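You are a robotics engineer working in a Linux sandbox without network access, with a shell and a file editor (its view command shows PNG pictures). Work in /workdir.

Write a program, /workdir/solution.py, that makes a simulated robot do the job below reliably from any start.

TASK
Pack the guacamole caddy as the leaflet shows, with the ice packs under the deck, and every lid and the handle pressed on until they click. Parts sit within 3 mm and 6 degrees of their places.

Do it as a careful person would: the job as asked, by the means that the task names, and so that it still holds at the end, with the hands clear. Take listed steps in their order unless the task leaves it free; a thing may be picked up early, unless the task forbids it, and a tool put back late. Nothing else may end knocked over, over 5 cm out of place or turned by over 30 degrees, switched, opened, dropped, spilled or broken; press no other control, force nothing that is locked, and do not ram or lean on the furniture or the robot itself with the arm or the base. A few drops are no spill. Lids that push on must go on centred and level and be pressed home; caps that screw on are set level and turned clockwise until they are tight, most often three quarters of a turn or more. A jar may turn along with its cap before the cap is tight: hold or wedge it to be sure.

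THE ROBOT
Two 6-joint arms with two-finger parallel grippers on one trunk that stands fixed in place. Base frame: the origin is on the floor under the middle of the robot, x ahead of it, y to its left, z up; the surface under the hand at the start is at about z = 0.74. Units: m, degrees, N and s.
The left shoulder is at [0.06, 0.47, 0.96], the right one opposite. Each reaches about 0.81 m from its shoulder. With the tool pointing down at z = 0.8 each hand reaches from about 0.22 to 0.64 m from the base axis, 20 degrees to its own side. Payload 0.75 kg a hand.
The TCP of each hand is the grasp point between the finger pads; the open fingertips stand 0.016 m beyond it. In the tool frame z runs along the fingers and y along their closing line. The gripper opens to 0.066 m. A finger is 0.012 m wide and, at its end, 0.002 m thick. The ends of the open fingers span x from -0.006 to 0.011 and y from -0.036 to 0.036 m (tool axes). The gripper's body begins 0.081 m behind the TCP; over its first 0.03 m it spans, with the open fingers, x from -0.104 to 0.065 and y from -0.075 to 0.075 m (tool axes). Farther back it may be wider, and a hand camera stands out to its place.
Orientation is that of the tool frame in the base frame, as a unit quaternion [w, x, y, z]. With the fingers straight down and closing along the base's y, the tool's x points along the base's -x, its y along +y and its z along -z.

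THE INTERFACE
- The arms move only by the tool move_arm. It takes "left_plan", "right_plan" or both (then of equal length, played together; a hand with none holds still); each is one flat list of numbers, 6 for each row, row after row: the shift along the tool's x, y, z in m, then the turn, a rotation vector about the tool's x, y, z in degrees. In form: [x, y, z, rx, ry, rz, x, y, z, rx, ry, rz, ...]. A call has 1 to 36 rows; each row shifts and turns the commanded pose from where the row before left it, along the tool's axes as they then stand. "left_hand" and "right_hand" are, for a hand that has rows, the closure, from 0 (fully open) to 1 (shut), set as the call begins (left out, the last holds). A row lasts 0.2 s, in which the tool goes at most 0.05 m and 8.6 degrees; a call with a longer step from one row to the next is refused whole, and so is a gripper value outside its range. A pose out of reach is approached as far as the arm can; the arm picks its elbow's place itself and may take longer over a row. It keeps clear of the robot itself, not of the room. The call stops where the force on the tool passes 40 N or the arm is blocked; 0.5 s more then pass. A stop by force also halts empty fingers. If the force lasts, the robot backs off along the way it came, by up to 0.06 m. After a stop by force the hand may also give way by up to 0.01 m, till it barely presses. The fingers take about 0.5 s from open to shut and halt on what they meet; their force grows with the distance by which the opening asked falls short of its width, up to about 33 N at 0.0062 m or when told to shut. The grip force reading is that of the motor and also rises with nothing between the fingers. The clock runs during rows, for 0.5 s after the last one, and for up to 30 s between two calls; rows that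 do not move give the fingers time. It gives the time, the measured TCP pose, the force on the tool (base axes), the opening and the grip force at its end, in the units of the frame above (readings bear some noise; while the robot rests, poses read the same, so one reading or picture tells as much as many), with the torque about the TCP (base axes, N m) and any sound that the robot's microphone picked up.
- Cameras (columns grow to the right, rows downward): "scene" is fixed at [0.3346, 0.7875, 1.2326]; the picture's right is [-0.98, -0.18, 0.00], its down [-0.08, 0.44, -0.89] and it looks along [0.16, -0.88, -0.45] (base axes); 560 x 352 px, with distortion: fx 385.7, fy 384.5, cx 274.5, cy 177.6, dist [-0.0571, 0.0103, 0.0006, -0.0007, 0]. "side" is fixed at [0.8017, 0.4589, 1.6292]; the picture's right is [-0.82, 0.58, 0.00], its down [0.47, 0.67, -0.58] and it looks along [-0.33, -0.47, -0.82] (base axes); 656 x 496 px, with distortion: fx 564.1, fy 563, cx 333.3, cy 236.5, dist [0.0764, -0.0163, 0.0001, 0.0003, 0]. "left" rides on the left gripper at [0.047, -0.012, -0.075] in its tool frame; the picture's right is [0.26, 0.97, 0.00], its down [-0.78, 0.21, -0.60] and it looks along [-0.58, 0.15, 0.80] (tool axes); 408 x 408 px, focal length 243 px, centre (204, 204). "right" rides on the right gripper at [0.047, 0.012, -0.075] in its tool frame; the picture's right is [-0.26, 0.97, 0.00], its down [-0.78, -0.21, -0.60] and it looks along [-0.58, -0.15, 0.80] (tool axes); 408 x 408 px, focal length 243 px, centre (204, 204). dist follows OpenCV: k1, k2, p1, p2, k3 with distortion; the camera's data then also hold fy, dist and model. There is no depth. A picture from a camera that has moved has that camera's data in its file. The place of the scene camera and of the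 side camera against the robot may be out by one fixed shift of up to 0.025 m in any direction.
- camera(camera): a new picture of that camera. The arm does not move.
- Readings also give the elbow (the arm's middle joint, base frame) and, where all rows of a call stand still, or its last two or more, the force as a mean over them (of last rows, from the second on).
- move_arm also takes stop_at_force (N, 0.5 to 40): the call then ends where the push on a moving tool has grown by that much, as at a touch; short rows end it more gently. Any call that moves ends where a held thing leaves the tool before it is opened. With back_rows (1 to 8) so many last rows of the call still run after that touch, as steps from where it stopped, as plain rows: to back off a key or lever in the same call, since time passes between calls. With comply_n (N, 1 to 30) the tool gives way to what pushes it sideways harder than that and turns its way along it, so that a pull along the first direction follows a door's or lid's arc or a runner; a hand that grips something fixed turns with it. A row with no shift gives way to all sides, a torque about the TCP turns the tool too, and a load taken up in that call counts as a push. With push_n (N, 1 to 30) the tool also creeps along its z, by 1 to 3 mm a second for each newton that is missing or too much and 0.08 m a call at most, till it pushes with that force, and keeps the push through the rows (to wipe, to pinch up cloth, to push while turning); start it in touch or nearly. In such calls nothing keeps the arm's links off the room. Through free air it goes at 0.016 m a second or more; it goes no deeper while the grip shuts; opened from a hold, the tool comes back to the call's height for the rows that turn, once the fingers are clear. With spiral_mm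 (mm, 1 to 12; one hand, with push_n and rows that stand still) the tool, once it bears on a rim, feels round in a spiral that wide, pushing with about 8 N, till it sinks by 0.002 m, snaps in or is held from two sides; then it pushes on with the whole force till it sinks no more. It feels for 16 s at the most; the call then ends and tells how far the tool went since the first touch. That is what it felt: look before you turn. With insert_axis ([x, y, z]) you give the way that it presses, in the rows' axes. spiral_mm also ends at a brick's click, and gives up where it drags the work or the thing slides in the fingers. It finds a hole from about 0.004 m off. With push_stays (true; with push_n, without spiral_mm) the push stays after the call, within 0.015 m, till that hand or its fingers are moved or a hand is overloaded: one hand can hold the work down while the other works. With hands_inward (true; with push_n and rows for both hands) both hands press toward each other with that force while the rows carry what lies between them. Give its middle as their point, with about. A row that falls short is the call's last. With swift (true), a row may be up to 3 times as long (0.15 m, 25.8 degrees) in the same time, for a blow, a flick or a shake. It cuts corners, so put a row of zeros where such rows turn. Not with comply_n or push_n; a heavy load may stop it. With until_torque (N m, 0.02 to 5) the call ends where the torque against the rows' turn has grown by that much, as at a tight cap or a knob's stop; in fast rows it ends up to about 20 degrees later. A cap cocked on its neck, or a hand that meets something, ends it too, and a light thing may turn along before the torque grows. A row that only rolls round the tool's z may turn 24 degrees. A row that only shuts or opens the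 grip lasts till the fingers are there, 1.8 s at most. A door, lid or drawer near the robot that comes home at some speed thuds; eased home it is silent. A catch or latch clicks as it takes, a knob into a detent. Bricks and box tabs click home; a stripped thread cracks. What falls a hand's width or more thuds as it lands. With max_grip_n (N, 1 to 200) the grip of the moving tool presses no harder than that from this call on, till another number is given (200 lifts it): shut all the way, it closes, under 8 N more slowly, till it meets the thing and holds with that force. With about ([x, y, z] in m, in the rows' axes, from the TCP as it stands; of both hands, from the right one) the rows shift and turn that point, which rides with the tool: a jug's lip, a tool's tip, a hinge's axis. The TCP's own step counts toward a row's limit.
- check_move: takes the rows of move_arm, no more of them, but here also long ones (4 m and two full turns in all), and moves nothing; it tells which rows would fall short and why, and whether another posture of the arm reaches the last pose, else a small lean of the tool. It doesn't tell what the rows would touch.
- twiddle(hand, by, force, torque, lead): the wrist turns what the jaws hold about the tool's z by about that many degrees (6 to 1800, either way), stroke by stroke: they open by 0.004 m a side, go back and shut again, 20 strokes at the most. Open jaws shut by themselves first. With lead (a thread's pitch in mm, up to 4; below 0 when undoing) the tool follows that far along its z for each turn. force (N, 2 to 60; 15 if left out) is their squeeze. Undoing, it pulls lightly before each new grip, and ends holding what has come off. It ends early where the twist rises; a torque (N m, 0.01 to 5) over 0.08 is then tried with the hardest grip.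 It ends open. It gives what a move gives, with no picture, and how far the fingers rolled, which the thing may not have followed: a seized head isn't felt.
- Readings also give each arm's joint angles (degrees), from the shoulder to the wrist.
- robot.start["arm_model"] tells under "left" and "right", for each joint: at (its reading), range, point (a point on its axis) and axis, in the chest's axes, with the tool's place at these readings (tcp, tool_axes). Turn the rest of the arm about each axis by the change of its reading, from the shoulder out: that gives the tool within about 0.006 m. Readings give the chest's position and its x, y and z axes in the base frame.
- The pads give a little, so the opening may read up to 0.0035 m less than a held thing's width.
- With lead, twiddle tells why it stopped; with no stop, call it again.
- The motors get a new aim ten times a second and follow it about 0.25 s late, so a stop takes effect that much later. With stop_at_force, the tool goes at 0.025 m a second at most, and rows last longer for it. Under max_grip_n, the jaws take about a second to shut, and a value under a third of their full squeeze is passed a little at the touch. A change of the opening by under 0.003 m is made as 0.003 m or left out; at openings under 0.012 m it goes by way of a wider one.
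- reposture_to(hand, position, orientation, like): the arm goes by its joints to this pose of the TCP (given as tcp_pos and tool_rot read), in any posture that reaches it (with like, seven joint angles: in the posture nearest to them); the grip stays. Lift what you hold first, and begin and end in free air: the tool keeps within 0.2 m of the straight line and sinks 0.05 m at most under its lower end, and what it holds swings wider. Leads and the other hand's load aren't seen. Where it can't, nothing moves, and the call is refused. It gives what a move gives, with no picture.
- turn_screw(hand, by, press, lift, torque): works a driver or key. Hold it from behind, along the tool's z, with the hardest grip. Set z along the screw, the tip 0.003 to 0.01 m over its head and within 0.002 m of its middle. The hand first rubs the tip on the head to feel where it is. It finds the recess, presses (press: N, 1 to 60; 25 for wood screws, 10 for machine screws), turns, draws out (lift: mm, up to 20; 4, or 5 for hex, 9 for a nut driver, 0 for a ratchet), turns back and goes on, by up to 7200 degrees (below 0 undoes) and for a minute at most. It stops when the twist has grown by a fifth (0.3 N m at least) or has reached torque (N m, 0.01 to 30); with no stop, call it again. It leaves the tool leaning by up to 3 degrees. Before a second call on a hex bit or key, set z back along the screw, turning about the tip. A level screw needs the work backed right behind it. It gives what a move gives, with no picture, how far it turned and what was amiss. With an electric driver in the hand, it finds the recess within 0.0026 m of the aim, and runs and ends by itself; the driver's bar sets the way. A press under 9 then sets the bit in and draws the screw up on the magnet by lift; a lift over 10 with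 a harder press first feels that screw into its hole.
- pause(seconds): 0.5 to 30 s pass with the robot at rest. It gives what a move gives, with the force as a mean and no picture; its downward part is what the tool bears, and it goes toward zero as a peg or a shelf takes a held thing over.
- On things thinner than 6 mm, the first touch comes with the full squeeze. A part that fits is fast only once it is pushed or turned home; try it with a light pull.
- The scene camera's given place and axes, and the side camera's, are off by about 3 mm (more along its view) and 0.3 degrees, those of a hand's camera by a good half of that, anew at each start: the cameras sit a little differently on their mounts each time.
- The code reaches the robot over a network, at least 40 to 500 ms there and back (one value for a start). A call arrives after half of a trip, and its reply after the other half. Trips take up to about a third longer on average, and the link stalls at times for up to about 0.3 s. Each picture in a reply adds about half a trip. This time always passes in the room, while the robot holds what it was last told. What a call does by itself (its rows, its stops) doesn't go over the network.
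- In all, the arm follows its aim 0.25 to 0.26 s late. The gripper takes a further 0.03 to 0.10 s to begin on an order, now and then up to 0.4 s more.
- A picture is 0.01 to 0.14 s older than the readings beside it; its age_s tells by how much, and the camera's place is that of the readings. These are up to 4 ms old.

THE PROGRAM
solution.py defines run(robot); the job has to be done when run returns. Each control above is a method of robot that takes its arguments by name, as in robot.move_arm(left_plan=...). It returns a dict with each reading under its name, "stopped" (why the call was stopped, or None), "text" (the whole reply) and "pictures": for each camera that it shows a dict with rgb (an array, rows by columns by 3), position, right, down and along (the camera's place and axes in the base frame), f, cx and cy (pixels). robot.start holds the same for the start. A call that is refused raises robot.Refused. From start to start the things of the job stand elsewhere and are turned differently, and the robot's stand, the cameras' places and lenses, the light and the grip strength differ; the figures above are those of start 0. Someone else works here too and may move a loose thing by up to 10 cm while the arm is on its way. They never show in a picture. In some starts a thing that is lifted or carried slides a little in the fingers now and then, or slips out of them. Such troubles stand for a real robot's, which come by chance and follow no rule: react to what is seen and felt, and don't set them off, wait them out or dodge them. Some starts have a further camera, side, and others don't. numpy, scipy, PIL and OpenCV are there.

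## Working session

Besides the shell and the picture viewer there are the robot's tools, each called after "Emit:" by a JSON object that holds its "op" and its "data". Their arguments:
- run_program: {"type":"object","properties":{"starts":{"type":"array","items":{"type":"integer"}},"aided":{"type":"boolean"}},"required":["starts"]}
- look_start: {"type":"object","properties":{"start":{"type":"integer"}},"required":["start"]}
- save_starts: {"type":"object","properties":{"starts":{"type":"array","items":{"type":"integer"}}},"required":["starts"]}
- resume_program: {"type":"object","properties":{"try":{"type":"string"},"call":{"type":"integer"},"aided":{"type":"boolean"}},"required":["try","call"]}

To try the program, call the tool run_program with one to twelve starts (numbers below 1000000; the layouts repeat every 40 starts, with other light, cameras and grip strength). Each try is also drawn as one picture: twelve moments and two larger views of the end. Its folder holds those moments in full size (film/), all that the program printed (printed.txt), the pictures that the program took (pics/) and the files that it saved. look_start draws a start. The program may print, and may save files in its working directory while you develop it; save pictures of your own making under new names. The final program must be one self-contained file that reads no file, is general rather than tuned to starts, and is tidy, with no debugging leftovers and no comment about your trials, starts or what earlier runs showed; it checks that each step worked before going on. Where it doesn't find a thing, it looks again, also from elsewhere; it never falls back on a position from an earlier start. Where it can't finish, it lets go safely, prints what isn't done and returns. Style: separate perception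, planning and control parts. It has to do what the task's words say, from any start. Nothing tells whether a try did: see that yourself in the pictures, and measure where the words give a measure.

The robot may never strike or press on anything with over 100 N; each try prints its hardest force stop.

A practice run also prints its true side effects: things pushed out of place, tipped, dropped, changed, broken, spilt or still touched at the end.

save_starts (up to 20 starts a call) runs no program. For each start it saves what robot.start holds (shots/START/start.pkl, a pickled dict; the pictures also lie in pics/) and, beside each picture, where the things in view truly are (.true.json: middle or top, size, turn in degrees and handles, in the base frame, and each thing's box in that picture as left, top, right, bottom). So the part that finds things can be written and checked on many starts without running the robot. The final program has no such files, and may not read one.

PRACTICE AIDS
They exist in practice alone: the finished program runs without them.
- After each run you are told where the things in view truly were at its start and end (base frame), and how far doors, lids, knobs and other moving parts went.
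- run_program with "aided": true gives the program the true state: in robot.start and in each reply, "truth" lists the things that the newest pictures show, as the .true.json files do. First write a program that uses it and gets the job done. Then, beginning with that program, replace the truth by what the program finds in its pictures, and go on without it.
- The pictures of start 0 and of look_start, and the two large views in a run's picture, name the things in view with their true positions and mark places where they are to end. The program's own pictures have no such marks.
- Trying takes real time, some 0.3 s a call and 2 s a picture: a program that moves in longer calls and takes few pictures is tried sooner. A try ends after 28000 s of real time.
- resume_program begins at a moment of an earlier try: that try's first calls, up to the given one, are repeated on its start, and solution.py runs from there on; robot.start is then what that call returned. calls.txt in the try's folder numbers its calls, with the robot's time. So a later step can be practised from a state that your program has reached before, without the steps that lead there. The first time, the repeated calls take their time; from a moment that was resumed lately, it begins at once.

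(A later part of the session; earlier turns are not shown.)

```bash
cd /workdir && sed -n 20,75p src/h_task.py && cat src/d_scene.py
```

```text
        self.hands = Hands(self.scene, self.planner)
        self.seats, self.packed = leaflet(self.scene), []
        self.part, self.berth, self.failures = None, None, 0

    def survey(self):
        views = []
        for arm in self.scene.arms:
            for x, y, z, azimuth, pitch in SURVEY[arm.side]:
                arm.glide(self.planner.tucked(arm, pointing((x, y, z), azimuth, pitch)), 0.04)
                views.append(View(arm, arm.picture()))
        self.scene.open_with(views)
        for part in self.scene.parts:
            with suppress(Trouble):
                self.hands.seek(part)

    def stage(self, part, grasps, goal, bodies, limit=np.inf):
        """Puts a part on the table, from where the right hand brings it to a goal for less than limit; else False."""
        plan = self.planner.relay(part, grasps, self.right, goal, bodies)
        if plan is None or plan[2] > limit:
            return False
        if self.hands.load is not part:
            self.hands.take(part, plan[0])
        self.hands.set_down(plan[1])
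        return True

    def put_aside(self):
        """Frees the hand that holds something."""
        part, grasp = self.hands.load, self.hands.grasp
        if part is self.scene.base:
            self.hands.release()
            self.scene.stand(part)
            return
        seat = next(seat for seat in self.seats[len(self.packed):] if seat.kind == part.kind)
        if not self.stage(part, [grasp], self.foresee(seat), []):
            raise Trouble(f"there is no room to put the {part.kind} down")

    def foresee(self, seat):
        """About where a seat will be once the base is in reach and the parts below it are in."""
        if seat.carrier is self.scene.base:
            return (self.planner.reserved[-1][1] if self.berth is None else seat.carrier.world()) @ seat.pose
        return self.foresee(next(each for each in self.seats if each.kind == seat.carrier.kind)) @ seat.pose

    def fetch_base(self):
        """One step toward having the base within the right hand's reach: clears a part away, or draws the base."""
        base = self.scene.base
        for part in (self.hands.last or base, base):
            self.hands.seek(part)
        berth, blocking = self.planner.berth(self.right, base)
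        self.planner.reserved = [(base.shape, pose) for pose in self.planner.sweep(base.world(), berth)]
        if blocking:
            part = blocking[0]
            goal = self.foresee(next(seat for seat in self.seats if seat.kind == part.kind))
            if not self.stage(part, self.planner.grasps(part, self.scene.arms), goal, []):
                raise Trouble(f"the {part.kind} can't be cleared away")
            return
        grasp = self.planner.transfer(base, self.planner.grasps(base, [self.right]), berth)


# ======================================================================
# Perception: what is known of the whole scene
# ======================================================================


SLIP = np.r_[0.6 * MM, 0.1 * MM, 0.6 * MM, np.radians([0.5, 1.5, 0.3])]


class Part:
    """A part of the kit. Its pose is kept against its parent: the room (None), a hand or the caddy's base."""

    def __init__(self, kind):
        self.kind, self.shape, self.period = kind, SHAPES[kind], PERIODS.get(kind, 0)
        self.mark = MARKS.get(kind, self.shape)
        self.size, self.colour = self.shape.high[1], self.mark.colour
        self.parent = self.seen_in = None
        self.local, self.found, self.missed = flat(0.5, 0, BOARD), False, False

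    def world(self):
        return self.local if self.parent is None else self.parent.world() @ self.local

    def nudge(self, step):
        """Corrects its pose. A round part is never spun about its axis, as no picture can tell that."""
        axis = self.local[:3, 2] * (self.period == 0)
        self.local = nudged(self.local, step - np.r_[0, 0, 0, axis * (axis @ step[3:])])

    def centre(self):
        return carry(self.world(), self.shape.middle)

    def resembles(self, pose, other):
        """Whether two poses of it are much the same."""
        local = inverse(pose) @ other
        return (np.linalg.norm(carry(local, self.shape.middle) - self.shape.middle) < 10 * MM and tilt_of(local) < 20
                and abs(wrap(yaw_of(local), self.period or 1)) < 20)

    def ends(self):
        """The two ends of its foot, or twice its middle if it is round."""
        return np.outer(SIDES, Y) * self.size * (self.period > 0)

    def doubt(self, cov):
        """By how much an end may be off sideways, given the covariance of its pose."""
        levers = [transport(self.world()[:3, :3] @ end)[:2] for end in self.ends()]
        return np.sqrt(max(np.trace(lever @ cov @ lever.T) for lever in levers))


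class Scene:
    """One Kalman filter over the errors of both arms' readings and the poses of all parts."""

    def __init__(self, arms):
        self.arms, self.parts, self.ground = arms, [Part(kind) for kind in KIT], None
        ends = np.cumsum([0] + [len(Arm.SPREAD)] * len(arms) + [6] * len(self.parts))
        self.slots = {body: np.arange(a, b) for body, a, b in zip(arms + self.parts, ends, ends[1:])}
        self.cov = np.diag(np.r_[np.tile(Arm.SPREAD, len(arms)), np.zeros(6 * len(self.parts))] ** 2)
        self.postures = {arm: arm.q for arm in arms}
        self.base, self.views = self.of_kind("base")[0], {}

    def of_kind(self, kind):
        return [part for part in self.parts if part.kind == kind]

    def bodies(self, *without):
        return [(part.shape, part.world()) for part in self.parts if part.found and part not in without]

    def around(self, arm, *without):
        """The parts, and the other hand."""
        return self.bodies(*without) + [(SHAPES["hand"], arm.peer.world())]

    def save(self):
        return (self.cov.copy(), [arm.error.copy() for arm in self.arms],
                [(part.parent, part.local, part.found) for part in self.parts])

    def restore(self, state):
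        self.cov = state[0].copy()
        for arm, error in zip(self.arms, state[1]):
            arm.error = error.copy()
        for part, place in zip(self.parts, state[2]):
            part.parent, part.local, part.found = place

    def locate(self, body, q=None):
        """The pose of a hand, a part or the room, and how it moves with each entry of the state."""
        motion = np.zeros((6, len(self.cov)))
        if body is None:
            return np.eye(4), motion
        if body in self.arms:
            pose, motion[:, self.slots[body]] = body.locate(body.q if q is None else q)
            return pose, motion
        above, motion = self.locate(body.parent)
        pose = above @ body.local
        motion = transport(pose[:3, 3] - above[:3, 3]) @ motion
        motion[:, self.slots[body]] += np.kron(np.eye(2), above[:3, :3])
        return pose, motion

    def relate(self, part, body, q=None):
        """The poses of a part and of a body, and how the part moves against the body."""
        (pose, motion), (other, others) = self.locate(part), self.locate(body, q)
        return pose, other, motion - transport(pose[:3, 3] - other[:3, 3]) @ others

    def between(self, part, body):
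        """The covariance of a part's pose against a body."""
        motion = self.relate(part, body)[2]
        return motion @ self.cov @ motion.T

    def correct(self, part, body, local, info, pull=0, q=None):
        """Takes in a measurement of a part's pose against a body; info is its inverse covariance."""
        total = np.zeros(len(self.cov))
        for _ in range(2):
            pose, other, motion = self.relate(part, body, q)
            gain = self.cov @ motion.T @ np.linalg.inv(np.eye(6) + info @ motion @ self.cov @ motion.T)
            step = gain @ (pull + info @ (gap(other @ local, pose) + motion @ total)) - total
            total += step
            for arm in self.arms:
                arm.error += step[self.slots[arm]]
            for each in self.parts:
                each.nudge(step[self.slots[each]])
        self.cov -= gain @ info @ motion @ self.cov
        self.cov = (self.cov + self.cov.T) / 2

    def shake(self, body, deviations):
        """Allows that a part has moved against its parent, or a hand against its readings (base axes)."""
        axes = np.eye(3) if body in self.arms else self.locate(body.parent)[0][:3, :3].T
        noise, slots = np.kron(np.eye(2), axes) * deviations, self.slots[body][-6:]
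        self.cov[np.ix_(slots, slots)] += noise @ noise.T

    def age(self, arm, q):
        """Lets what was learnt at the last posture fade with the way that the arm has come."""
        keep = np.exp(-np.abs(q - self.postures[arm]).max() / 40 - 0.02)
        slots, self.postures[arm] = self.slots[arm][-6:], q
        arm.error[-6:] *= keep
        self.cov[slots] *= keep
        self.cov[:, slots] *= keep
        self.shake(arm, Arm.SPREAD[-6:] * np.sqrt(1 - keep ** 2))

    def attach(self, part, parent):
        for arm in self.arms:
            self.age(arm, arm.q)
        pose, above, motion = self.relate(part, parent)
        change = np.eye(len(self.cov))
        change[self.slots[part]] = np.kron(np.eye(2), above[:3, :3].T) @ motion
        self.cov = change @ self.cov @ change.T
        part.parent, part.local = parent, inverse(above) @ pose

    def pinch(self, part, arm, hold):
        """Lets a part ride on a hand whose fingers have drawn it to their middle and squared it, as in hold."""
        self.attach(part, arm)
        self.shake(part, spread(1.5, 0.5, 0.7, 1.5))
        hand = arm.world()
        rows = (np.kron(np.eye(2), hand[:3, :3].T) @ transport((hand - part.world())[:3, 3]))[[1, 5]]
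        self.correct(part, arm, inverse(hold), rows.T @ np.diag([0.4 * MM, np.radians(1)] ** np.array(-2.0)) @ rows)

    def slip(self, part, scale=1):
        """Allows that a held part has slid between the pads, or swung about their closing line."""
        noise, slots = transport(part.local[:3, 3] - 10 * MM * Z) * SLIP * scale, self.slots[part]
        self.cov[np.ix_(slots, slots)] += noise @ noise.T

    def assume(self, part, pose, deviations):
        """Starts anew on a part: it stands in the room at about this pose."""
        part.parent, part.local, part.found = None, pose, True
        self.cov[self.slots[part]] = self.cov[:, self.slots[part]] = 0
        self.shake(part, deviations)

    def lose(self, part, last=None):
        """Notes that a part has to be found anew, and where it was last."""
        self.assume(part, part.world() if last is None else last, np.zeros(6))
        part.found = part.missed = False

    def level(self, part, carrier, height):
        """Takes in that a part rests level on a carrier, at this height."""
        local = inverse(carrier.world()) @ part.world()
        info = np.diag(spread(1000, 0.3, 0.3, 1000) ** -2)
        self.correct(part, carrier, flat(*local[:2, 3], height, yaw_of(local)), info)

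    def tie(self, part, carrier, local, play):
        """Takes in that a part has gone home on a carrier, in a place with this play (mm)."""
        self.shake(part, spread(4, 3, 3, 3))
        self.correct(part, carrier, local, np.diag(spread(play, play, play, play) ** -2))

    def loosen(self, part):
        """Allows that a part has been pushed a little since it was last seen."""
        tilt = min(tilt_of(part.world()), 20)
        self.shake(part, spread(3, 0.5 + tilt / 8, 0.5 + tilt / 4, 3))

    def resting(self, part, x, y, yaw):
        """How a part lies at this place, on the board, on the table or across the edge, and how sure that is."""
        pose, level, unsure = flat(x, y, BOARD, yaw), spread(15, 0.3, 0.2, 15), spread(15, 5, 9, 15)
        if part.kind == "deck":
            return flat(x, y, BOARD + 4 * MM, yaw), spread(15, 8, 1, 15)
        if self.ground is None or part.kind in ("base", "handle"):
            return pose, level
        beyond = self.ground.beyond(pose[:3, 3])
        outward, over = self.ground.board[:3, beyond.argmax()], beyond.max()
        outward = outward * np.sign(outward @ (pose - self.ground.board)[:3, 3])
        radius = (part.shape.points[part.shape.points[:, 2] < MM] @ pose[:3, :3].T @ outward).max()
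        if over < 0:
            return pose, level if over < -10 * MM else unsure
        if over > radius:
            return flat(x, y, TABLE, yaw), level if over > radius + 10 * MM else unsure
        slope = np.arcsin(min((BOARD - TABLE) / (over + radius), 0.5))
        return nudged(pose, np.r_[-over * np.tan(slope) * Z, np.cross(Z, outward) * slope]), unsure

    def stand(self, part, within=np.inf):
        """Starts anew on a part that rests about where it is thought to be."""
        pose, deviations = self.resting(part, *part.world()[:2, 3], yaw_of(part.world()))
        self.assume(part, pose, np.minimum(deviations, within))

    def hidden(self, view, part, pose):
        """The pixels that tell nothing of a part there, as others stand before it or have its colour."""
        mask = np.zeros(view.free.shape, bool)
        for other in self.parts:
            if other.found and other is not part:
                nearer = distance(other.world(), view.pose) < distance(pose, view.pose)
                if nearer or other.parent is part or other.colour == part.colour:
                    mask |= view.silhouette(other.shape, other.world())
        return mask

    def measure(self, view, part, start=None):
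        """The best fit of a part to a picture, near where it is expected; None if the picture can't tell."""
        pose, hand, motion = self.relate(part, view.arm, view.q)
        view.pose, cov = hand @ view.arm.lens, motion @ self.cov @ motion.T + 1e-12 * np.eye(6)
        if sample(view.free, view.project(carry(pose, part.shape.hull))).mean() < 0.05:
            return None
        doubt = np.sqrt(cov[0, 0] + cov[1, 1])
        if start is None and doubt > max(0.1 * part.size, distance(pose, view.pose) / 60) and part.parent is None:
            swing = 2.5 * np.degrees(np.sqrt(cov[5, 5])) * (part.period > 0)
            start, share, _ = view.match(part.mark, pose, 2.5 * doubt, swing, self.hidden(view, part, pose))
            if share < 0.4:
                return None
        start, others = pose if start is None else start, self.around(view.arm, part)
        fit = view.fit(part.shape, pose, cov, start, others)
        if fit and fit.support < 0.8:
            again = view.fit(part.shape, pose, cov, fit.pose, others, least=8)
            fit = again if again and again.support > fit.support else fit
        return fit

    def accept(self, view, part, fit):
        self.correct(part, view.arm, view.arm.lens @ inverse(view.pose) @ fit.pose, fit.info, fit.pull, view.q)
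        view.pose, part.seen_in, part.missed = view.arm.locate(view.q)[0] @ view.arm.lens, view, False

    def refit(self, view, part, first, allow, amount):
        """A clearly better fit than the first, once a greater move has been allowed for; else the first."""
        before = self.save()
        allow(part, amount)
        fit = self.measure(view, part)
        if fit and fit.support > max(first.support + 0.03, 0.72) and fit.count > 0.7 * first.count:
            return fit
        self.restore(before)
        return first

    def track(self, view, part, least):
        """Learns from a known part in a picture, or notes that it should show there and doesn't."""
        fit = self.measure(view, part)
        if fit and part.parent in self.arms:
            fit = self.refit(view, part, fit, self.slip, 8)
        part.missed = bool(fit) and fit.support < 0.55 and fit.count > 30
        if fit and fit.support > least:
            self.accept(view, part, fit)

    def recover(self, view, part):
        """Tries again on a part that didn't fit where it was expected."""
        first = self.measure(view, part)
        for deviations in (spread(4, 4, 6, 6), spread(10, 10, 15, 15)) if first else ():
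            fit = self.refit(view, part, first, self.shake, deviations)
            if fit is not first:
                return self.accept(view, part, fit)

    def patches(self, view, part):
        """Where a part's colour shows and no other part accounts for it."""
        places, mark = view.ground(BOARD + part.mark.middle[2]), part.mark
        patches = (view.chance[mark.colour] * view.free > 0.5) & self.within(places)
        for other in self.parts:
            if other.found and other is not part and other.colour == mark.colour:
                patches &= ~grown(view.silhouette(other.shape, other.world()), 3)
        _, _, stats, centres = cv2.connectedComponentsWithStats(np.uint8(grown(~grown(~patches, 1), 2)))
        area = np.sort(mark.high - mark.low)[1:].prod()
        for index in np.argsort(-stats[1:, 4])[:6] + 1:
            place = places[round(centres[index, 1]), round(centres[index, 0])]
            if stats[index, 4] > 0.15 * area * (view.focal / np.linalg.norm(place - view.pose[:3, 3])) ** 2:
                yield place

    def standing(self, view, part):
        """Guesses at where a part stands on the board or the table, each with how far it may be off."""
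        length = (part.mark.high - part.mark.low).max()
        for place in self.patches(view, part):
            pose = self.resting(part, *place[:2], 0)[0]
            hidden = self.hidden(view, part, pose)
            rough = view.match(part.mark, flat(*pose[:3, 3]), 0.4 * length, min(part.period / 2, 90), hidden)[0]
            nearest = yaw_of(part.world()) + wrap(yaw_of(rough) - yaw_of(part.world()), 180)
            for yaw in range(0, max(part.period, 1), 180):
                pose = self.resting(part, *rough[:2, 3], nearest + yaw)[0]
                pose, share, contrast = view.match(part.mark, pose, 0.15 * length, 10 * (part.period > 0), hidden)
                if share > 0.6 and contrast > 0.2 and self.within(pose[:3, 3]):
                    yield self.resting(part, *pose[:2, 3], yaw_of(pose))

    def within(self, places):
        """Whether places lie on the work area: the board, and the table before and beside it."""
        x, y = places[..., 0], places[..., 1]
        if self.ground is None:
            return (0.15 < x) & (x < 0.8) & (np.abs(y) < 0.8)
        beyond = self.ground.beyond(places)
        return (x > 0.15) & ((beyond[..., 0] < 0) | (x < self.ground.board[0, 3])) & (beyond[..., 1] < 0.15)

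    def search(self, views, part, guesses, least, weigh=lambda merit, pose: merit):
        """Finds a part by the guess that fits some pictures best. What was known of it stays if none does."""
        before, results = self.save(), []
        for (pose, deviations), first in product(list(guesses), views):
            self.assume(part, pose, deviations)
            fit = self.measure(first, part, pose)
            if fit and fit.support > least and not self.crowds(part, fit.pose):
                self.accept(first, part, fit)
                fits = [fit]
                for view in views:
                    if view is not first and (fit := self.measure(view, part)):
                        fits.append(fit)
                        if fit.support > least:
                            self.accept(view, part, fit)
                results.append((weigh(merit(fits), part.world()), self.save()))
            self.restore(before)
        best, state = max(results, key=lambda result: result[0], default=(0, None))
        if best > 0:
            self.restore(state)
        part.seen_in = views[-1] if best > 0 else None

    def rummage(self, views, part, point):
        """Finds a lost part near a point: standing, straight below where it was last, or any way up."""
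        for view in views:
            view.refresh()
        last = part.world()
        guesses = [guess for view in views for guess in self.standing(view, part)]
        if part is self.base:
            return self.search(views, part, [(last, spread(5, 1, 1, 3)), *guesses], 0.66)
        volume = Volume(views, part, point, self.bodies(), (SHAPES["ground"], self.ground.board))
        poses = volume.guesses() + [raised(last, -drop) for drop in np.arange(0, last[2, 3] - TABLE + 6 * MM, 12 * MM)]
        guesses += [(pose, spread(5, 6, 8, 8)) for pose in poses if volume.rate(pose) > -1]
        self.search(views, part, guesses, 0.66, lambda merit, pose: max(merit, 0) * (1 + volume.rate(pose)) - 2.5)

    def crowds(self, part, pose):
        """Whether a part at this pose would share its room with another; at first only with one of its own colour."""
        def enters(shape, pose, body):
            return (rooms(carry(pose, shape.core), [body]) < 0).mean() > 0.03

        return any(enters(part.shape, pose, (other.shape, other.world()))
                   or other.parent is None and enters(other.shape, other.world(), (part.shape, pose))
                   for other in self.parts if other.found and not other.missed and part not in (other, other.parent)
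                   and (self.ground or other.colour == part.colour))

    def turn_to(self, view):
        for arm in self.arms:
            self.age(arm, view.q if arm is view.arm else arm.q)
        view.refresh()
        self.views[view.arm] = view

    def study(self, view, least):
        """Updates the scene from a picture: fits the parts that are known, and seeks the rest."""
        self.turn_to(view)
        known = [part for part in self.parts if part.found]
        for part in known:
            self.track(view, part, least)
        for part in known:
            if part.missed and part.parent is None:
                self.track(view, part, least)
                if part.missed:
                    self.search([view], part, self.standing(view, part), least + 0.06)
        for kind in dict.fromkeys(KIT):
            for part in [part for part in self.of_kind(kind) if not part.found]:
                self.search([view], part, self.standing(view, part), least + 0.06)
                if not part.found:
                    break

    def look(self, arm):
        view = View(arm, arm.picture())
        self.study(view, 0.63)
        return view

    def agreement(self, view):
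        """How well the scene explains a picture."""
        self.turn_to(view)
        return merit(self.measure(view, part) for part in self.parts if part.found)

    def open_with(self, views):
        """Works through the first pictures. As one early misfit can mislead all others, it does so in several orders."""
        for arm in self.arms:
            arm.lens = fit_lens([view for view in views if view.arm is arm])
        blank, trials = self.save(), []
        for order in (views, views[::-1], views[2::3] + views[1::3] + views[::3]):
            self.restore(blank)
            for view in order:
                self.study(view, 0.78)
            trials.append((sum(map(self.agreement, views)), self.save()))
        self.restore(max(trials, key=lambda trial: trial[0])[1])
        self.ground = Ground(views, self.bodies())
        self.cov *= 4
        for part in self.parts:
            if part.found:
                self.stand(part)
        for view in views:
            self.study(view, 0.68)
        self.ground = Ground(views, self.bodies())
```

```bash
cd /workdir && cat src/f_arm.py src/b_parts.py
```

```text
# ======================================================================
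# Control: one arm
# ======================================================================


class Linkage:
    """Kinematics of an arm. Angles are in degrees: waist, shoulder, elbow, forearm, pitch, roll."""

    USED = [0, 1, 3, 4, 5, 6]

    def __init__(self, model, chest):
        point = np.array(model["point"])
        upper, fore = point[3] - point[1], point[5] - point[3]
        self.shoulder = np.array(chest) + point[1]
        self.upper, self.fore = np.linalg.norm(upper), np.linalg.norm(fore)
        self.hand = np.linalg.norm(model["tcp"] - point[5])
        self.bend = np.degrees(np.arctan2(upper[:2] @ unit(fore[:2]), upper[2])) - model["at"][1]
        self.links = (0 * Z, self.upper * turn(Y, self.bend)[:, 2], 0 * Z, self.fore * Z, 0 * Z, self.hand * Z)
        self.low, self.high = (np.array(model["range"])[self.USED] + [8, -8]).T
        self.low[[2, 4]] = self.bend + 20, 15
        pose = frame(np.array(chest) + model["tcp"], np.array(model["tool_axes"]).T)
        axes = self.forward(self.solve(pose))[1][3:].T
        self.signs = np.sign((axes * np.array(model["axis"])[self.USED]).sum(1))

    def forward(self, q):
        """The tool's pose, and how it moves for each radian of each joint."""
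        rot, place, axes, points = np.eye(3), self.shoulder, [], []
        for axis, angle, link in zip((Z, Y, Y, Z, Y, Z), q, self.links):
            axes.append(rot @ axis)
            points.append(place)
            rot = rot @ turn(axis, angle)
            place = place + rot @ link
        return frame(place, rot), np.hstack([np.cross(axes, place - np.array(points)), axes]).T

    def solve(self, pose):
        """The elbow-up angles for a pose; one that is too far gets a straight arm."""
        x, y, z = pose[:3, 3] - self.hand * pose[:3, 2] - self.shoulder
        span = np.clip(np.sqrt(x * x + y * y + z * z), 0.05, self.upper + self.fore - MM)
        bearing, slope = np.degrees([np.arctan2(y, x), np.arctan2(np.hypot(x, y), z)])
        up, down = (np.degrees(np.arccos((a * a + span * span - b * b) / (2 * a * span)))
                    for a, b in ((self.upper, self.fore), (self.fore, self.upper)))
        wrist = (turn(Z, bearing) @ turn(Y, slope + down)).T @ pose[:3, :3]
        hand = np.arctan2(wrist[1, 2], wrist[0, 2]), np.arccos(np.clip(wrist[2, 2], -1, 1)), \
            np.arctan2(wrist[2, 1], -wrist[2, 0])
        return np.array([bearing, slope - up - self.bend, up + down + self.bend, *np.degrees(hand)])

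    def slack(self, q):
        """How many degrees the angles stay off the ends of their useful range."""
        return np.minimum(q - self.low, self.high - q).min(-1)


class Friction:
    """Learns by how many degrees each joint's aim has to lead it before it moves.

    The unknowns are the error of the pose believed to be commanded (6), each joint's bias (6) and half its
    dead band (6), how the shoulder's bias and band grow as it leans out (2), and the weight carried (1)."""

    STIFFNESS = np.array([135, 240, 320, 30, 120, 8.0])
    SCATTER = np.array([0.07, 0.13, 0.18, 0.11, 0.15, 0.14])
    PIVOT = np.array([0.35, 0, 1.0])

    def __init__(self, linkage):
        self.linkage = linkage
        self.state = np.r_[np.zeros(6), 0, -0.6, 0, 0.1, -0.3, 0, 0.12, 0.8, 0.35, 0.08, 0.13, 0.08, -0.7, 0.5, 0]
        self.cov = np.diag(np.r_[spread(3, 4, 0.6, 0.3), 0.1, 0.4, 0.3, 0.25, 0.3, 0.1,
                                 0.04, 0.3, 0.1, 0.04, 0.05, 0.04, 0.3, 0.3, 0] ** 2)

    def terms(self, q, way):
        pose, motion = self.linkage.forward(q)
        lean = np.eye(6)[1] * q[1] / 50
        return np.c_[np.degrees(np.linalg.solve(motion, transport(pose[:3, 3] - self.PIVOT))), np.eye(6),
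                     np.diag(way), lean, lean * way, np.degrees(motion[2] / self.STIFFNESS)]

    def lead(self, q, way, push=0):
        """The lead for joints that move this way, with a push downward of so many newtons on top."""
        terms = self.terms(q, way)
        return terms @ self.state - push * terms[:, -1]

    def doubt(self, entries, deviations):
        self.cov[entries, entries] += np.square(deviations)

    def weigh(self, newtons):
        """Starts anew on the weight carried, from a guess."""
        self.state[-1], self.cov[-1], self.cov[:, -1] = newtons, 0, 0
        self.doubt(-1, 0.6 * newtons)

    def learn(self, q, way, shortfall, aim):
        """Takes in by how much the joints that moved fell short, and gives the commanded pose, corrected."""
        rows = self.terms(q, way)[way != 0]
        expected = rows @ self.cov @ rows.T + np.diag(self.SCATTER[way != 0] ** 2)
        limit = 2.5 * np.sqrt(np.diag(expected))
        gain = self.cov @ rows.T @ np.linalg.inv(expected)
        self.state += gain @ np.clip(shortfall[way != 0], -limit, limit)
        self.cov -= gain @ rows @ self.cov
        aim = nudged(aim, -transport(aim[:3, 3] - self.PIVOT) @ self.state[:6])
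        self.state[:6] = 0
        return aim


class Arm:
    """Moves one hand to true poses, making up for the errors of its readings and for friction.

    error holds what the pictures tell: joint offsets (6), a twist of the hand (6), a shift of the
    arm's foot (3) and a small twist that is only valid near the present posture (6)."""

    SPREAD = np.r_[np.radians([1.5, 1.5, 1.5, 2, 2, 2.5]), [1.5 * MM] * 3, np.radians([0.4] * 3), [2 * MM] * 3,
                   [0.6 * MM] * 3, np.radians([0.15] * 3)]

    def __init__(self, robot, side):
        self.robot, self.side = robot, side
        self.linkage = Linkage(robot.start["arm_model"][side], robot.start["chest position"])
        self.friction = Friction(self.linkage)
        self.error = np.zeros(len(self.SPREAD))
        self.clicked, self.stopped, self.peer = False, None, None
        self.read(robot.start)
        hand = self.linkage.forward(self.q)[0]
        self.aim = pointing(hand[:3, 3] + 7 * MM * Z, yaw_of(hand @ frame(rot=turn(Y, 180))))
        self.mount = inverse(hand) @ camera_pose(robot.start["pictures"][side])
        self.lens, self.cast = self.mount, None

    def read(self, reply):
        q = np.array(reply[self.side + "_joint angles"])[Linkage.USED] * self.linkage.signs
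        pose, motion = self.linkage.forward(q)
        shift = np.radians(motion[:3])
        miss = reply[self.side + "_tcp_pos"] - pose[:3, 3]
        self.q = q + shift.T @ np.linalg.solve(shift @ shift.T + 1e-5 * np.eye(3), miss)
        self.width = reply[self.side + "_gripper_width"]
        self.force = np.array(reply[self.side + "_ft_force"])

    def move(self, rows, **options):
        reply = self.robot.move_arm(**{self.side + "_plan": np.ravel(rows).tolist()}, **options)
        self.read(reply)
        self.peer.read(reply)
        self.stopped = reply["stopped"]
        self.clicked |= any(sound in str(reply.get("heard")) for sound in ("snap", "click"))
        if self.stopped or "out of reach" in reply["text"]:
            self.forget_aim()
            return False
        return True

    def forget_aim(self):
        """Starts anew from where the hand is, after the robot has chosen its own aim."""
        self.aim = self.linkage.forward(self.q + self.friction.lead(self.q, np.zeros(6)))[0]
        self.friction.doubt(np.arange(6), spread(4, 6, 0.8, 0.5))

    def picture(self):
        picture = self.robot.camera(camera=self.side)["pictures"][self.side]
        self.q = self.linkage.solve(camera_pose(picture) @ inverse(self.mount))
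        if self.cast is None:
            self.cast = colour_cast(picture)
        return picture

    def locate(self, q):
        """The true pose at these readings, and how it moves with each entry of error."""
        pose, motion = self.linkage.forward(q + np.degrees(self.error[:6]))
        pose = nudged(pose @ nudged(np.eye(4), self.error[6:12]), self.drift())
        return pose, np.hstack([motion, np.kron(np.eye(2), pose[:3, :3]), np.eye(6)[:, :3], np.eye(6)])

    def drift(self):
        return self.error[15:] + np.r_[self.error[12:15], 0, 0, 0]

    def world(self):
        return self.locate(self.q)[0]

    def joints(self, pose):
        pose = nudged(pose, -self.drift()) @ inverse(nudged(np.eye(4), self.error[6:12]))
        return self.linkage.solve(pose) - np.degrees(self.error[:6])

    def path(self, start, end, step):
        """Poses from start to end, about step apart: straight, or joint by joint if the wrist would near a limit."""
        first, last = self.joints(start), self.joints(end)
        swing = (last - first)[0] - (last - first)[5]
        rest = rotvec(start[:3, :3].T @ turn(Z, -swing) @ end[:3, :3])
        wrists = [pose[:3, 3] - self.linkage.hand * pose[:3, 2] for pose in (start, end)]
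        length = max(np.linalg.norm(end[:3, 3] - start[:3, 3]), 0.3 * np.linalg.norm(gap(end, start)[3:]),
                     0.3 * np.radians(abs(swing)) * (abs(swing) > 90))
        poses = []
        for t in np.linspace(0, 1, int(length / step) + 2)[1:]:
            rot = turn(Z, swing * t) @ start[:3, :3] @ spin(rest * t)
            poses.append(frame(wrists[0] + (wrists[1] - wrists[0]) * t + self.linkage.hand * rot[:, 2], rot))
        least = min(-2, *self.linkage.slack(np.array([first, last])) - 1)
        if self.linkage.slack(np.array([self.joints(pose) for pose in poses])).min() > least:
            return poses
        count = max(len(poses), int(np.abs(last - first).max() / 6))
        return [self.locate(q)[0] for q in np.linspace(first, last, count + 1)[1:-1]] + [end]

    def send(self, aims):
        """Plays a list of joint aims as rows of move_arm; False if they weren't all reached."""
        rows, aim = [], self.aim
        for q in aims:
            step = gap(self.linkage.forward(q)[0], aim)
            count = int(max(np.linalg.norm(step[:3]) / 0.049, np.degrees(np.linalg.norm(step[3:])) / 8.4)) + 1
            for _ in range(count):
                rows.append(np.r_[step[:3] @ aim[:3, :3], np.degrees(step[3:] @ aim[:3, :3])] / count)
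                aim = nudged(aim, step / count)
        self.aim = aim
        return all(self.move(chunk) for chunk in np.array_split(rows, (len(rows) + 35) // 36))

    def drive(self, track, touching=False, push=0):
        """Takes the joints along a track, each aim leading by its friction, and then lets them rest."""
        way, held, ways = np.zeros(6), self.q, []
        for q in track:
            moving = np.abs(q - held) > 0.03
            way, held = np.where(moving, np.sign(q - held), way), np.where(moving, q, held)
            ways.append(way)
        aims = [q + self.friction.lead(q, w, push) for q, w in zip([self.q, *track], [ways[0], *ways])]
        rest = track[-1] + self.friction.lead(track[-1], way * [0.6, 0.5, 0.5, 1, 1, 1])
        self.friction.doubt(np.arange(6, 12), 0.03 + min(0.002 * np.abs(track[-1] - self.q).max(), 0.1))
        if self.send(aims + [aims[-1], rest]):
            short = self.linkage.forward(self.q)[0][2, 3] - self.linkage.forward(track[-1])[0][2, 3]
            if not (push or touching and short > 1.2 * MM):
                self.aim = self.friction.learn(track[-1], way, track[-1] - self.q, self.aim)

    def follow(self, poses, touching=False):
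        """Goes through the poses, easing into the last."""
        track = [self.joints(pose) for pose in poses]
        last = track[-1] - ([self.q] + track)[-2]
        if np.abs(last).max() > 1.5:
            track[-1:] = [track[-1] - last * share for share in (0.4, 0.1, 0)]
        self.drive(track, touching)

    def glide(self, goal, step=0.02):
        self.follow(self.path(self.world(), goal, step))

    def trim(self, goal, focus, size, touching=False, push=0):
        """A short move that brings something of this size, at a point in the tool's frame, to where it is at the goal.

        As each joint that moves adds an error of its own, only those are used that do more good than harm."""
        pose, motion = self.locate(self.q)
        weigh = transport(pose[:3, :3] @ focus) * np.array([1, 1, 0.5, size, size, size])[:, None]
        effect, wanted = weigh @ np.radians(motion[:, :6]), weigh @ gap(goal, pose)
        noise, options = np.square(0.6 * Friction.SCATTER * effect).sum(0), []
        for used in product((0, 1), repeat=6):
            change = np.linalg.lstsq(effect * used, wanted, rcond=None)[0]
            options.append((np.square(effect @ change - wanted).sum() + noise @ used, change))
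        change = min(options, key=lambda option: option[0])[1]
        count = int(distance(goal, pose) / (6 * MM)) + 1
        self.drive([self.q + change * (k + 1) / count for k in range(count)], touching, push)

    def press(self, newtons, point):
        """Pushes straight down through a point of the base frame for a moment, then lets off."""
        pose, motion = self.locate(self.q)
        torque = -(transport(point - pose[:3, 3]) @ motion[:, :6])[2]
        way = np.clip(torque / 0.03, -1, 1)
        aims = [self.q + self.friction.lead(self.q, way) + np.degrees(torque * newtons * share / Friction.STIFFNESS)
                for share in (0, 0.25, 0.5, 0.75, 1, 1, 1, 0.5)]
        self.send(aims + [self.q + self.friction.lead(self.q, way / 2)])

    def grope(self):
        """Bears straight down on what is held, and feels round for the hole that it is meant for."""
        self.move(np.zeros((2, 6)), push_n=6, spiral_mm=6, insert_axis=(-self.world()[2, :3]).tolist())
        self.stopped = None
        self.forget_aim()

    def jaws(self, opening, squeeze=200):
        closure = float(np.clip(1 - opening / WIDEST, 0, 1))
        self.move(np.zeros(6), max_grip_n=squeeze, **{self.side + "_hand": closure})


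# ======================================================================
# The kit, the leaflet's layout and the gripper
# ======================================================================

TABLE = 0.74
BOARD = TABLE + 12 * MM
WIDEST = 66 * MM
SIDES = (-1, 1)


def bevel(z, a, b, r, size, top=True):
    """Rings that round off a loft's top or bottom edge."""
    way = 1 if top else -1
    rings = [(z - way * size * (1 - np.sin(t)), *(max(v - size * (1 - np.cos(t)), 0.2) for v in (a, b, r)))
             for t in np.radians([0, 30, 60, 90])]
    return rings[::way]


def block(a, b, bottom, top, colour, at=(0, 0), r=0.1, **options):
    return Loft([(bottom, a, b, r), (top, a, b, r)], colour, (*at, 0), **{"creases": (1,), **options})


def rod(r, bottom, top, colour, at=(0, 0), **options):
    return block(r, r, bottom, top, colour, at, r, **options)


def bar(r, start, end, colour, **options):
    way = np.subtract(end, start)
    rot = turn(X, np.degrees(np.arctan2(-way[1], way[2])))
    return Loft([(0, r), (np.linalg.norm(way), r)], colour, start, rot, **options)


def cup(colour):
    return Shape(Loft([(0, 21), (26, 22.5), (26.01, 24.9), (50, 24.9)], colour, creases=(3,), unseen=(1,)),
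                 rod(23.3, 46, 50, "", hollow=True, unseen=(0,)))


CUP_HOLES = {"red": (36, -16), "purple": (36, -88), "green": (-36, -16), "yellow": (-36, -88)}
SHAKER_HOLE, TUB_SLOT, ICE_POCKET, SOCKET = (0, 29), (0, 82), 78, 140
BEND = [(115 + 25 * np.cos(t), 110 + 25 * np.sin(t)) for t in np.radians([0, 30, 60, 90])]

SHAPES = {
    "board": Shape(block(165, 430, 0, 12, "brown", r=15)),
    "ground": Shape(block(165, 430, 0, 12, "brown", r=15), block(600, 1100, -40, 0, "table")),
    "stand": Shape(block(163, 900, 500, 825, "black"), *[rod(100, 825, 1020, "black", (60, s * 470)) for s in SIDES]),
    "hand": Shape(block(92, 76, -220, -75, "black", (-28, 0)),
                  Loft([(-75, 30, 76, 2), (-48, 30, 62, 2), (16, 8, 36, 2)], "black")),
    "base": Shape(
        block(80, 131, 0, 57, "teal", r=8),
        block(77, 128, 4, 57, "teal", r=5, hollow=True, unseen=(0,)),
        *[rod(10.5, 25, 57, "teal", (0, s * SOCKET)) for s in SIDES],
        *[Loft([(28, 5.4), (54.5, 5.4), (57, 7.7)], "teal", (0, s * SOCKET, 0), hollow=True, creases=(1,), unseen=(0,))
          for s in SIDES],
        *[block(4.5, 14, 4, 44, "teal", (s * 72.5, t * 114), plain=True) for s in SIDES for t in SIDES]),
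    "deck": Shape(
        block(76, 127, 0, 8, "white", r=6),
        *[rod(23.3, 0, 8, "white", at, hollow=True) for at in CUP_HOLES.values()],
        rod(12.6, 0, 8, "white", SHAKER_HOLE, hollow=True),
        block(55, 25, 0, 8, "white", TUB_SLOT, hollow=True)),
    "ice": Shape(Loft(bevel(0, 27.5, 55, 4.5, 4, top=False) + bevel(18, 27.5, 55, 4.5, 4), "blue")),
    "tub": Shape(Loft([(0, 23.5, 53.5, 4.5), (27, 23.5, 53.5, 4.5), (27.01, 27, 57, 7), (50, 27, 57, 7)], "cream",
                      creases=(3,), unseen=(1,)),
                 block(25, 55, 46, 50, "cream", r=5, hollow=True, unseen=(0,))),
    "cover": Shape(Loft([(0, 30.5, 60.5, 7.5)] + bevel(10, 30.5, 60.5, 7.5, 3), "lime"),
                   Loft([(10, 6.5, 24, 2)] + bevel(24, 6.5, 24, 2, 1.5), "lime", unseen=(0,))),
    "lid": Shape(rod(28.5, 0, 9, "white"), rod(8, 9, 24, "white", unseen=(0,))),
    "shaker": Shape(rod(11.6, 0, 80, "orange", unseen=(0,)),
                    Loft([(80, 11.6)] + bevel(96, 11.6, 11.6, 11.6, 4), "steel", unseen=(0,))),
    "handle": Shape(
        bar(11, (0, -54, 135), (0, 54, 135), "teal"),
        *[bar(5, (0, s * a[0], a[1]), (0, s * b[0], b[1]), "steel", unseen=(0, 1), plain=a in BEND[:3])
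          for s in SIDES for a, b in zip([(SOCKET, 0), *BEND], [*BEND, (54, 135)])]),
    **{colour: cup(colour) for colour in CUP_HOLES},
}

KIT = ["base", "deck", "ice", "ice", "tub", "cover", *CUP_HOLES, "lid", "lid", "lid", "lid", "shaker", "handle"]
# The portion by whose colour a part is found, where that is not the whole of it.
MARKS = {"tub": Shape(block(25, 55, 44, 48, "avocado", r=4)), "shaker": Shape(rod(11.6, 10, 80, "orange")),
         "handle": Shape(bar(9, (0, -52, 135), (0, 52, 135), "teal"))}
# The turn after which a part looks the same; 0 for round ones.
PERIODS = {"deck": 360, "base": 180, "ice": 180, "tub": 180, "cover": 180, "handle": 180}

# Corners of a finger and of its carriage in the tool's frame, with y from the pad outward.
FINGER = np.array([(7.6, 0.7, 16), (7.6, 2.8, 16), (-2, 0.7, 16), (-2, 2.8, 16),
                   (25, 3, -48), (21.5, 27, -48), (-30, 9, -48), (-30, 29, -48)]) * MM
CARRIAGE = np.array([(x, y, z) for x, y in ((27, 2), (27, 31), (-30, 8), (-30, 31)) for z in (-47, -75)]) * MM


def jaw(corners, opening, side):
    return (corners + opening / 2 * Y) * [1, side, 1]
```

```bash
cd /workdir && grep -n "^def \|^class \|    def \|^import\|^from" src/a_geometry.py src/c_vision.py | cut -c1-150; sed -n '/^def pointing/,/^def /p' src/a_geometry.py; sed -n '/^class Ground/,/^class /p' src/c_vision.py; cat tools/t_reach.py tools/t_plan.py
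```

```text
src/a_geometry.py:1:from collections import namedtuple
src/a_geometry.py:2:from contextlib import suppress
src/a_geometry.py:3:from copy import copy
src/a_geometry.py:4:from itertools import product
src/a_geometry.py:6:import cv2
src/a_geometry.py:7:import numpy as np
src/a_geometry.py:8:from scipy.spatial.transform import Rotation
src/a_geometry.py:18:def spin(vector):
src/a_geometry.py:22:def turn(axis, degrees):
src/a_geometry.py:26:def rotvec(rot):
src/a_geometry.py:30:def frame(pos=(0, 0, 0), rot=None):
src/a_geometry.py:38:def flat(x, y, z, yaw=0.0):
src/a_geometry.py:42:def inverse(pose):
src/a_geometry.py:46:def carry(pose, points):
src/a_geometry.py:50:def nudged(pose, step):
src/a_geometry.py:55:def raised(pose, height):
src/a_geometry.py:59:def swung(pose, point, degrees):
src/a_geometry.py:64:def gap(pose, origin):
src/a_geometry.py:69:def distance(pose, other):
src/a_geometry.py:73:def transport(offset):
src/a_geometry.py:80:def pointing(pos, azimuth=0.0, pitch=0.0, lean=0.0):
src/a_geometry.py:85:def yaw_of(pose):
src/a_geometry.py:89:def tilt_of(pose):
src/a_geometry.py:93:def wrap(degrees, period=360.0):
src/a_geometry.py:97:def spread(shift, lift, tilt, yaw):
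src/a_geometry.py:102:def unit(vector):
src/a_geometry.py:106:def rooms(points, bodies):
src/a_geometry.py:111:class Loft:
src/a_geometry.py:117:    def __init__(self, rings, colour, at=(0, 0, 0), rot=None, hollow=False, creases=(), unseen=(), plain=False):
src/a_geometry.py:147:    def distance(self, points):
src/a_geometry.py:161:class Shape:
src/a_geometry.py:166:    def __init__(self, *lofts):
src/a_geometry.py:180:    def distance(self, points):
src/a_geometry.py:187:    def room(self, points):
src/a_geometry.py:195:    def blocks(self, eye, points):
src/c_vision.py:25:def merit(fits):
src/c_vision.py:29:def camera_pose(picture):
src/c_vision.py:34:def hues(image):
src/c_vision.py:38:def colour_cast(picture):
src/c_vision.py:44:def classify(hue):
src/c_vision.py:48:    def odds(shade, light):
src/c_vision.py:58:def sample(image, pixels, border=cv2.BORDER_CONSTANT):
src/c_vision.py:65:def grown(mask, pixels):
src/c_vision.py:69:class View:
src/c_vision.py:72:    def __init__(self, arm, picture):
src/c_vision.py:80:    def refresh(self):
src/c_vision.py:85:    def project(self, points, camera=None):
src/c_vision.py:89:    def ground(self, height):
src/c_vision.py:95:    def stencil(self, bodies, camera=None):
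src/c_vision.py:103:    def fingers(self, lens, *bodies):
src/c_vision.py:106:    def silhouette(self, shape, pose):
src/c_vision.py:109:    def match(self, mark, pose, reach, swing, hidden):
src/c_vision.py:144:    def outline(self, shape, pose, blockers):
src/c_vision.py:169:    def edges(self, pixels, normals, colours, reach):
src/c_vision.py:191:    def leverage(self, points, pixels, normals, origin):
src/c_vision.py:198:    def promise(self, shape, pose, blockers):
src/c_vision.py:203:    def fit(self, shape, expected, cov, start, blockers, least=3):
src/c_vision.py:225:def play(lever, cov):
src/c_vision.py:230:def best_step(first, cov, lever, scores, reach):
src/c_vision.py:246:def fine_step(first, cov, lever, rim, flaws, offsets, scores):
src/c_vision.py:264:def fit_lens(views):
src/c_vision.py:280:    def contrast(trial, width):
src/c_vision.py:290:class Ground:
src/c_vision.py:296:    def __init__(self, views, bodies):
src/c_vision.py:314:    def layers(self, view, bodies):
src/c_vision.py:321:    def beyond(self, points):
src/c_vision.py:325:    def cells(self, points):
src/c_vision.py:328:    def clearance(self, bodies):
src/c_vision.py:336:class Volume:
src/c_vision.py:341:    def __init__(self, views, part, point, bodies, ground):
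src/c_vision.py:352:    def vote(view, colours, cells, solid, alike):
src/c_vision.py:364:    def score(self, places, rots):
src/c_vision.py:371:    def rate(self, pose):
src/c_vision.py:374:    def appeal(self, places, rots):
src/c_vision.py:378:    def guesses(self):
def pointing(pos, azimuth=0.0, pitch=0.0, lean=0.0):
    """A tool pose: fingers down, tipped forward by pitch and sideways by lean, the camera facing the azimuth."""
    return frame(pos, turn(Z, azimuth) @ turn(X, lean) @ turn(Y, 180 - pitch))


def yaw_of(pose):
class Ground:
    """The table from above, pieced together from pictures: where the board lies, and where it is bare."""

    CELL, CORNER = 4 * MM, np.array([0.1, -1.0, TABLE])
    GRID = CORNER + CELL * np.moveaxis(np.mgrid[:260, :500, :1], 0, -1)[:, :, 0]

    def __init__(self, views, bodies):
        for view in views:
            view.refresh()
        seen, brown, table, bare = sum(self.layers(view, bodies) for view in views)
        self.bare = cv2.blur(np.float32(bare / (seen + 0.1)), (5, 5)) > 0.5
        votes, results = np.float32((brown - table) / (seen + 0.5)), []
        for yaw in np.arange(-8, 8.1, 0.5):
            local = (self.GRID[:131, :251] - self.GRID[65, 125]) @ turn(Z, yaw)
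            inside = np.float32((np.abs(local) < SHAPES["board"].high).all(-1))
            _, score, _, (column, row) = cv2.minMaxLoc(cv2.matchTemplate(votes, inside, cv2.TM_CCORR))
            results.append((score, *self.GRID[row + 65, column + 125], yaw))
        self.board = flat(*max(results)[1:])
        cov = np.diag(spread(8, 0.1, 0.02, 1) ** 2)
        fits = [fit for view in views if (fit := view.fit(SHAPES["board"], self.board, cov, self.board, bodies))]
        info = sum(fit.info * fit.support ** 4 for fit in fits) + np.linalg.inv(cov)
        pull = sum(fit.info @ gap(fit.pose, self.board) * fit.support ** 4 for fit in fits)
        self.board = nudged(self.board, np.linalg.solve(info, pull + np.zeros(6)))

    def layers(self, view, bodies):
        """Maps of what a picture shows at all, of board, of table, and of where there is nothing but the kit."""
        brown, table, cream = (view.chance[colour] for colour in ("brown", "table", "cream"))
        kit = grown(view.stencil([carry(pose, shape.points) for shape, pose in bodies]), 2)
        return np.array([sample(view.free * layer, view.project(self.GRID))
                         for layer in (1, brown, table, np.maximum(brown + table + cream, kit))])

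    def beyond(self, points):
        """How far points lie outside the board's edges, along its two axes."""
        return np.abs(carry(inverse(self.board), points)[..., :2]) - SHAPES["board"].high[:2]

    def cells(self, points):
        return (points - self.CORNER)[..., 1::-1] / self.CELL

    def clearance(self, bodies):
        """A map of how far each place on the table is from the board, from these bodies and from all that isn't bare."""
        free = np.uint8(grown(self.bare, 4) & (self.beyond(self.GRID).max(-1) > 0))
        for shape, pose in bodies:
            cv2.fillConvexPoly(free, cv2.convexHull(np.int32(np.round(self.cells(carry(pose, shape.points))))), 0)
        return cv2.distanceTransform(free, cv2.DIST_L2, 5) * self.CELL


class Volume:
from dbg import *
import glob
def load(run):
    f=sorted(glob.glob('/workdir/runs/%s/ckpt*.pkl'%run),key=lambda f:int(f.split('ckpt')[-1][:-4]))[-1] if '/' not in run else '/workdir/runs/'+run
    P=undump(f,None); P.seats=leaflet(P.scene); return P
if __name__=='__main__':
  for run in sys.argv[1:]:
    P=load(run); part=P.part; seat=P.seats[len(P.packed)]; pl=P.planner
    t0=time.time(); g=pl.grasps(part,P.scene.arms)
    print(run,part.kind,part.centre()*1000,'yaw %.0f tilt %.0f'%(yaw_of(part.world()),tilt_of(part.world())),'base',P.scene.base.world()[:2,3]*1000,'%.0f'%yaw_of(P.scene.base.world()),'board',P.scene.ground.board[:2,3]*1000,len(g),[show(x) for x in g[:3]],'%.1fs'%(time.time()-t0))
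    sp=list(pl.spots(part)); print('  spots',len(sp), 'relay',pl.relay(part,g,P.right,place_of(seat),P.scene.bodies(part)) is not None)
    print('  near',[(p.kind,(p.centre()[:2]*1000).round()) for p in P.scene.parts if p is not part and np.linalg.norm(p.centre()-part.centre())<.15])
from dbg import *
import truth as T
class G(Ground):
    def __init__(s,b): s.board=b; s.bare=s.GRID[...,0]>b[0,3]-.39
def build(s):
    st=T.start(s); A=[Arm(Fake(st),k) for k in('left','right')]; sc=Scene(A); A[0].peer,A[1].peer=A[::-1]
    ts=T.things(s); dk=[t for t in ts if 'deck' in t['name']][0]['centre']; sc.ground=G(flat(dk[0]-.06,dk[1]-.295,.74))
    ts=[t for t in ts if kind_of(t) not in(None,'base','board')]+[dict(name='caddy',centre=[dk[0]-.03,dk[1]-.295,.7805],tilt=0,yaw=-90)]
    for t in ts:
        k=kind_of(t); p=next(p for p in sc.of_kind(k) if not p.found); po=sc.resting(p,*t['centre'][:2],t['yaw']+(90 if k in('deck','base','handle') else 0))[0]
        if k=='deck': po[2,3]=.761
        p.local=po; p.found=True
    return sc,Planner(sc)
def desc(g,pose):
    t=pose@g.hold; h=g.hold
    return '%s%.0f/%.0f'%(g.arm.side[0],np.degrees(np.arccos(-h[2,2])),g.cost)
def run(s):
    t0=time.time(); sc,pl=build(s); L,R=sc.arms; base=sc.parts[0]; out=[]
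    miss=[p.kind for p in sc.parts if not p.found]
    if miss: print(s,'no truth',miss); return
    goal,block=pl.berth(R,base); out.append('base%s %.0f %.3f'%((goal-base.world())[:2,3].round(2),yaw_of(goal),pl.stretch(R,goal)))
    pl.reserved=[(base.shape,p) for p in pl.sweep(base.world(),goal)]
    def grasps(p): return pl.grasps(p,[L,R])
    def relay(p,to,bodies):
        r=pl.relay(p,grasps(p),R,to,bodies)
        if not r: out.append('FAIL-relay-'+p.kind); return
        out.append('%s>%s%s'%(p.kind,desc(r[0],p.world()),r[1][:2,3].round(2))); p.local=r[1]
    for p in block: relay(p,goal@flat(0,.082,.04,90),[])
    g=pl.transfer(base,pl.grasps(base,[R]),goal); out.append(desc(g,goal) if g else 'FAIL-drag'); base.local=goal; pl.reserved=[]
    done=[]
    for seat in leaflet(sc):
        p=next(p for p in sc.of_kind(seat.kind) if p not in done); to=seat.carrier.world()@seat.pose
        g=pl.transfer(p,grasps(p),to)
        if not g or g.cost>11:
            relay(p,to,sc.bodies(p)); g=pl.transfer(p,grasps(p),to)
        out.append(p.kind[:3]+':'+desc(g,to) if g else 'FAIL-'+p.kind); p.local=to; done.append(p)
    print(s,'%.0fs'%(time.time()-t0),*out,flush=True)
for s in map(int,sys.argv[1:]): run(s)
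```

```bash
cd /workdir/tools && cat ed.py && cat > x.py <<'EOF'
from ed import *
G='g_hands'
EOF
cat dbg.py | head -30; cat ../build.py
```

```text
def sub(f,a,b,n=1):
    p='/workdir/src/'+f; s=open(p).read(); assert s.count(a)==n,(f,a,s.count(a)); open(p,'w').write(s.replace(a,b))
def cut(f,a,b,new):
    p='/workdir/src/'+f; s=open(p).read(); assert s.count(a)==1,(f,a,s.count(a)); i=s.index(a); j=s.index(b,i) if b else len(s); open(p,'w').write(s[:i]+new+s[j:])
from dev import *
import time
load_src(globals(),['a_','b_','c_','d_','e_','f_','g_','h_'])
np.set_printoptions(linewidth=200,suppress=True,precision=2)
KIND={'ice':'ice','deck':'deck','guacamole':'tub','cup lid':'lid','cover':'cover','shaker':'shaker','handle':'handle','caddy':'base','red':'red','purple':'purple','cilantro':'green','yellow':'yellow','board':'board'}
def kind_of(t): return next((v for n,v in KIND.items() if n in t['name']),None)
def overlay(view,bodies,scale=2,gamma=.8,crop=None):
    im=(255*(np.clip(view.image[...,::-1],0,255)/255.)**gamma).astype(np.uint8)
    e=(view.free>0)&grown(view.free==0,1); im[e]=(0,0,255)
    x0,y0,x1,y1=crop or (0,0,408,408)
    im=cv2.resize(im[y0:y1,x0:x1],None,fx=scale,fy=scale,interpolation=cv2.INTER_CUBIC)
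    for k,(sh,po) in enumerate(bodies):
        P,uv,n,c=view.outline(sh,po,bodies[:k]+bodies[k+1:])
        for (u,v),ci in zip(uv,c):
            cv2.circle(im,(int(((u-x0+.5)*scale-.5)*16),int(((v-y0+.5)*scale-.5)*16)),12,(255,0,255) if ci else (0,255,255),-1,cv2.LINE_AA,4)
    return np.ascontiguousarray(im[::-1,::-1])
class Fake:
    def __init__(s,start): s.start=start
import json
_ns=globals()
_src=open('/workdir/src/z_dev.py').read()
exec(_src[_src.index('KINDS='):_src.index('def overlay')]+_src[_src.index('class Pk('):_src.index('def trace')],_ns)
def look(f):
    d=undump('/workdir/runs/'+f,None); return d['scene'],View(d['arm'],d['pic']),d
def rect(v,pose,z,x0,x1,y0,y1,k=12,tick=5,gamma=.7,axes=(0,1)):
    xs=np.arange(x0,x1,1/k); ys=np.arange(y1,y0,-1/k); g=np.full((len(ys),len(xs),3),float(z)); g[...,axes[0]]=xs; g[...,axes[1]]=ys[:,None]
    im=sample(v.raw,v.project(carry(pose,g*MM)))[...,::-1]; im=np.clip(im/np.percentile(im,99),0,1)**gamma*255; im=np.ascontiguousarray(im.astype(np.uint8))
    for x in range(int(np.ceil(x0/tick))*tick,x1,tick):
        u=int((x-x0)*k); im[::6,u]=(0,0,255); cv2.putText(im,str(x),(u+1,10),0,.35,(0,255,255),1)
    for y in range(int(np.ceil(y0/tick))*tick,y1,tick):
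import sys,glob,json
final='final' in sys.argv
opt=dict(a.split('=') for a in sys.argv[1:] if '=' in a)
opt={k:int(v) if v.isdigit() else v for k,v in opt.items()}
if 'ckpt' in opt: opt['ckpt']='/workdir/runs/'+opt['ckpt']
s=''.join(open(f).read() for f in sorted(glob.glob('/workdir/src/*.py')) if not(final and 'z_dev' in f))
s=s.replace('@@DEV@@',json.dumps(opt)); compile(s,'solution.py','exec'); open('/workdir/solution.py','w').write(s); print(len(s.split('\n')),'lines',opt)
```

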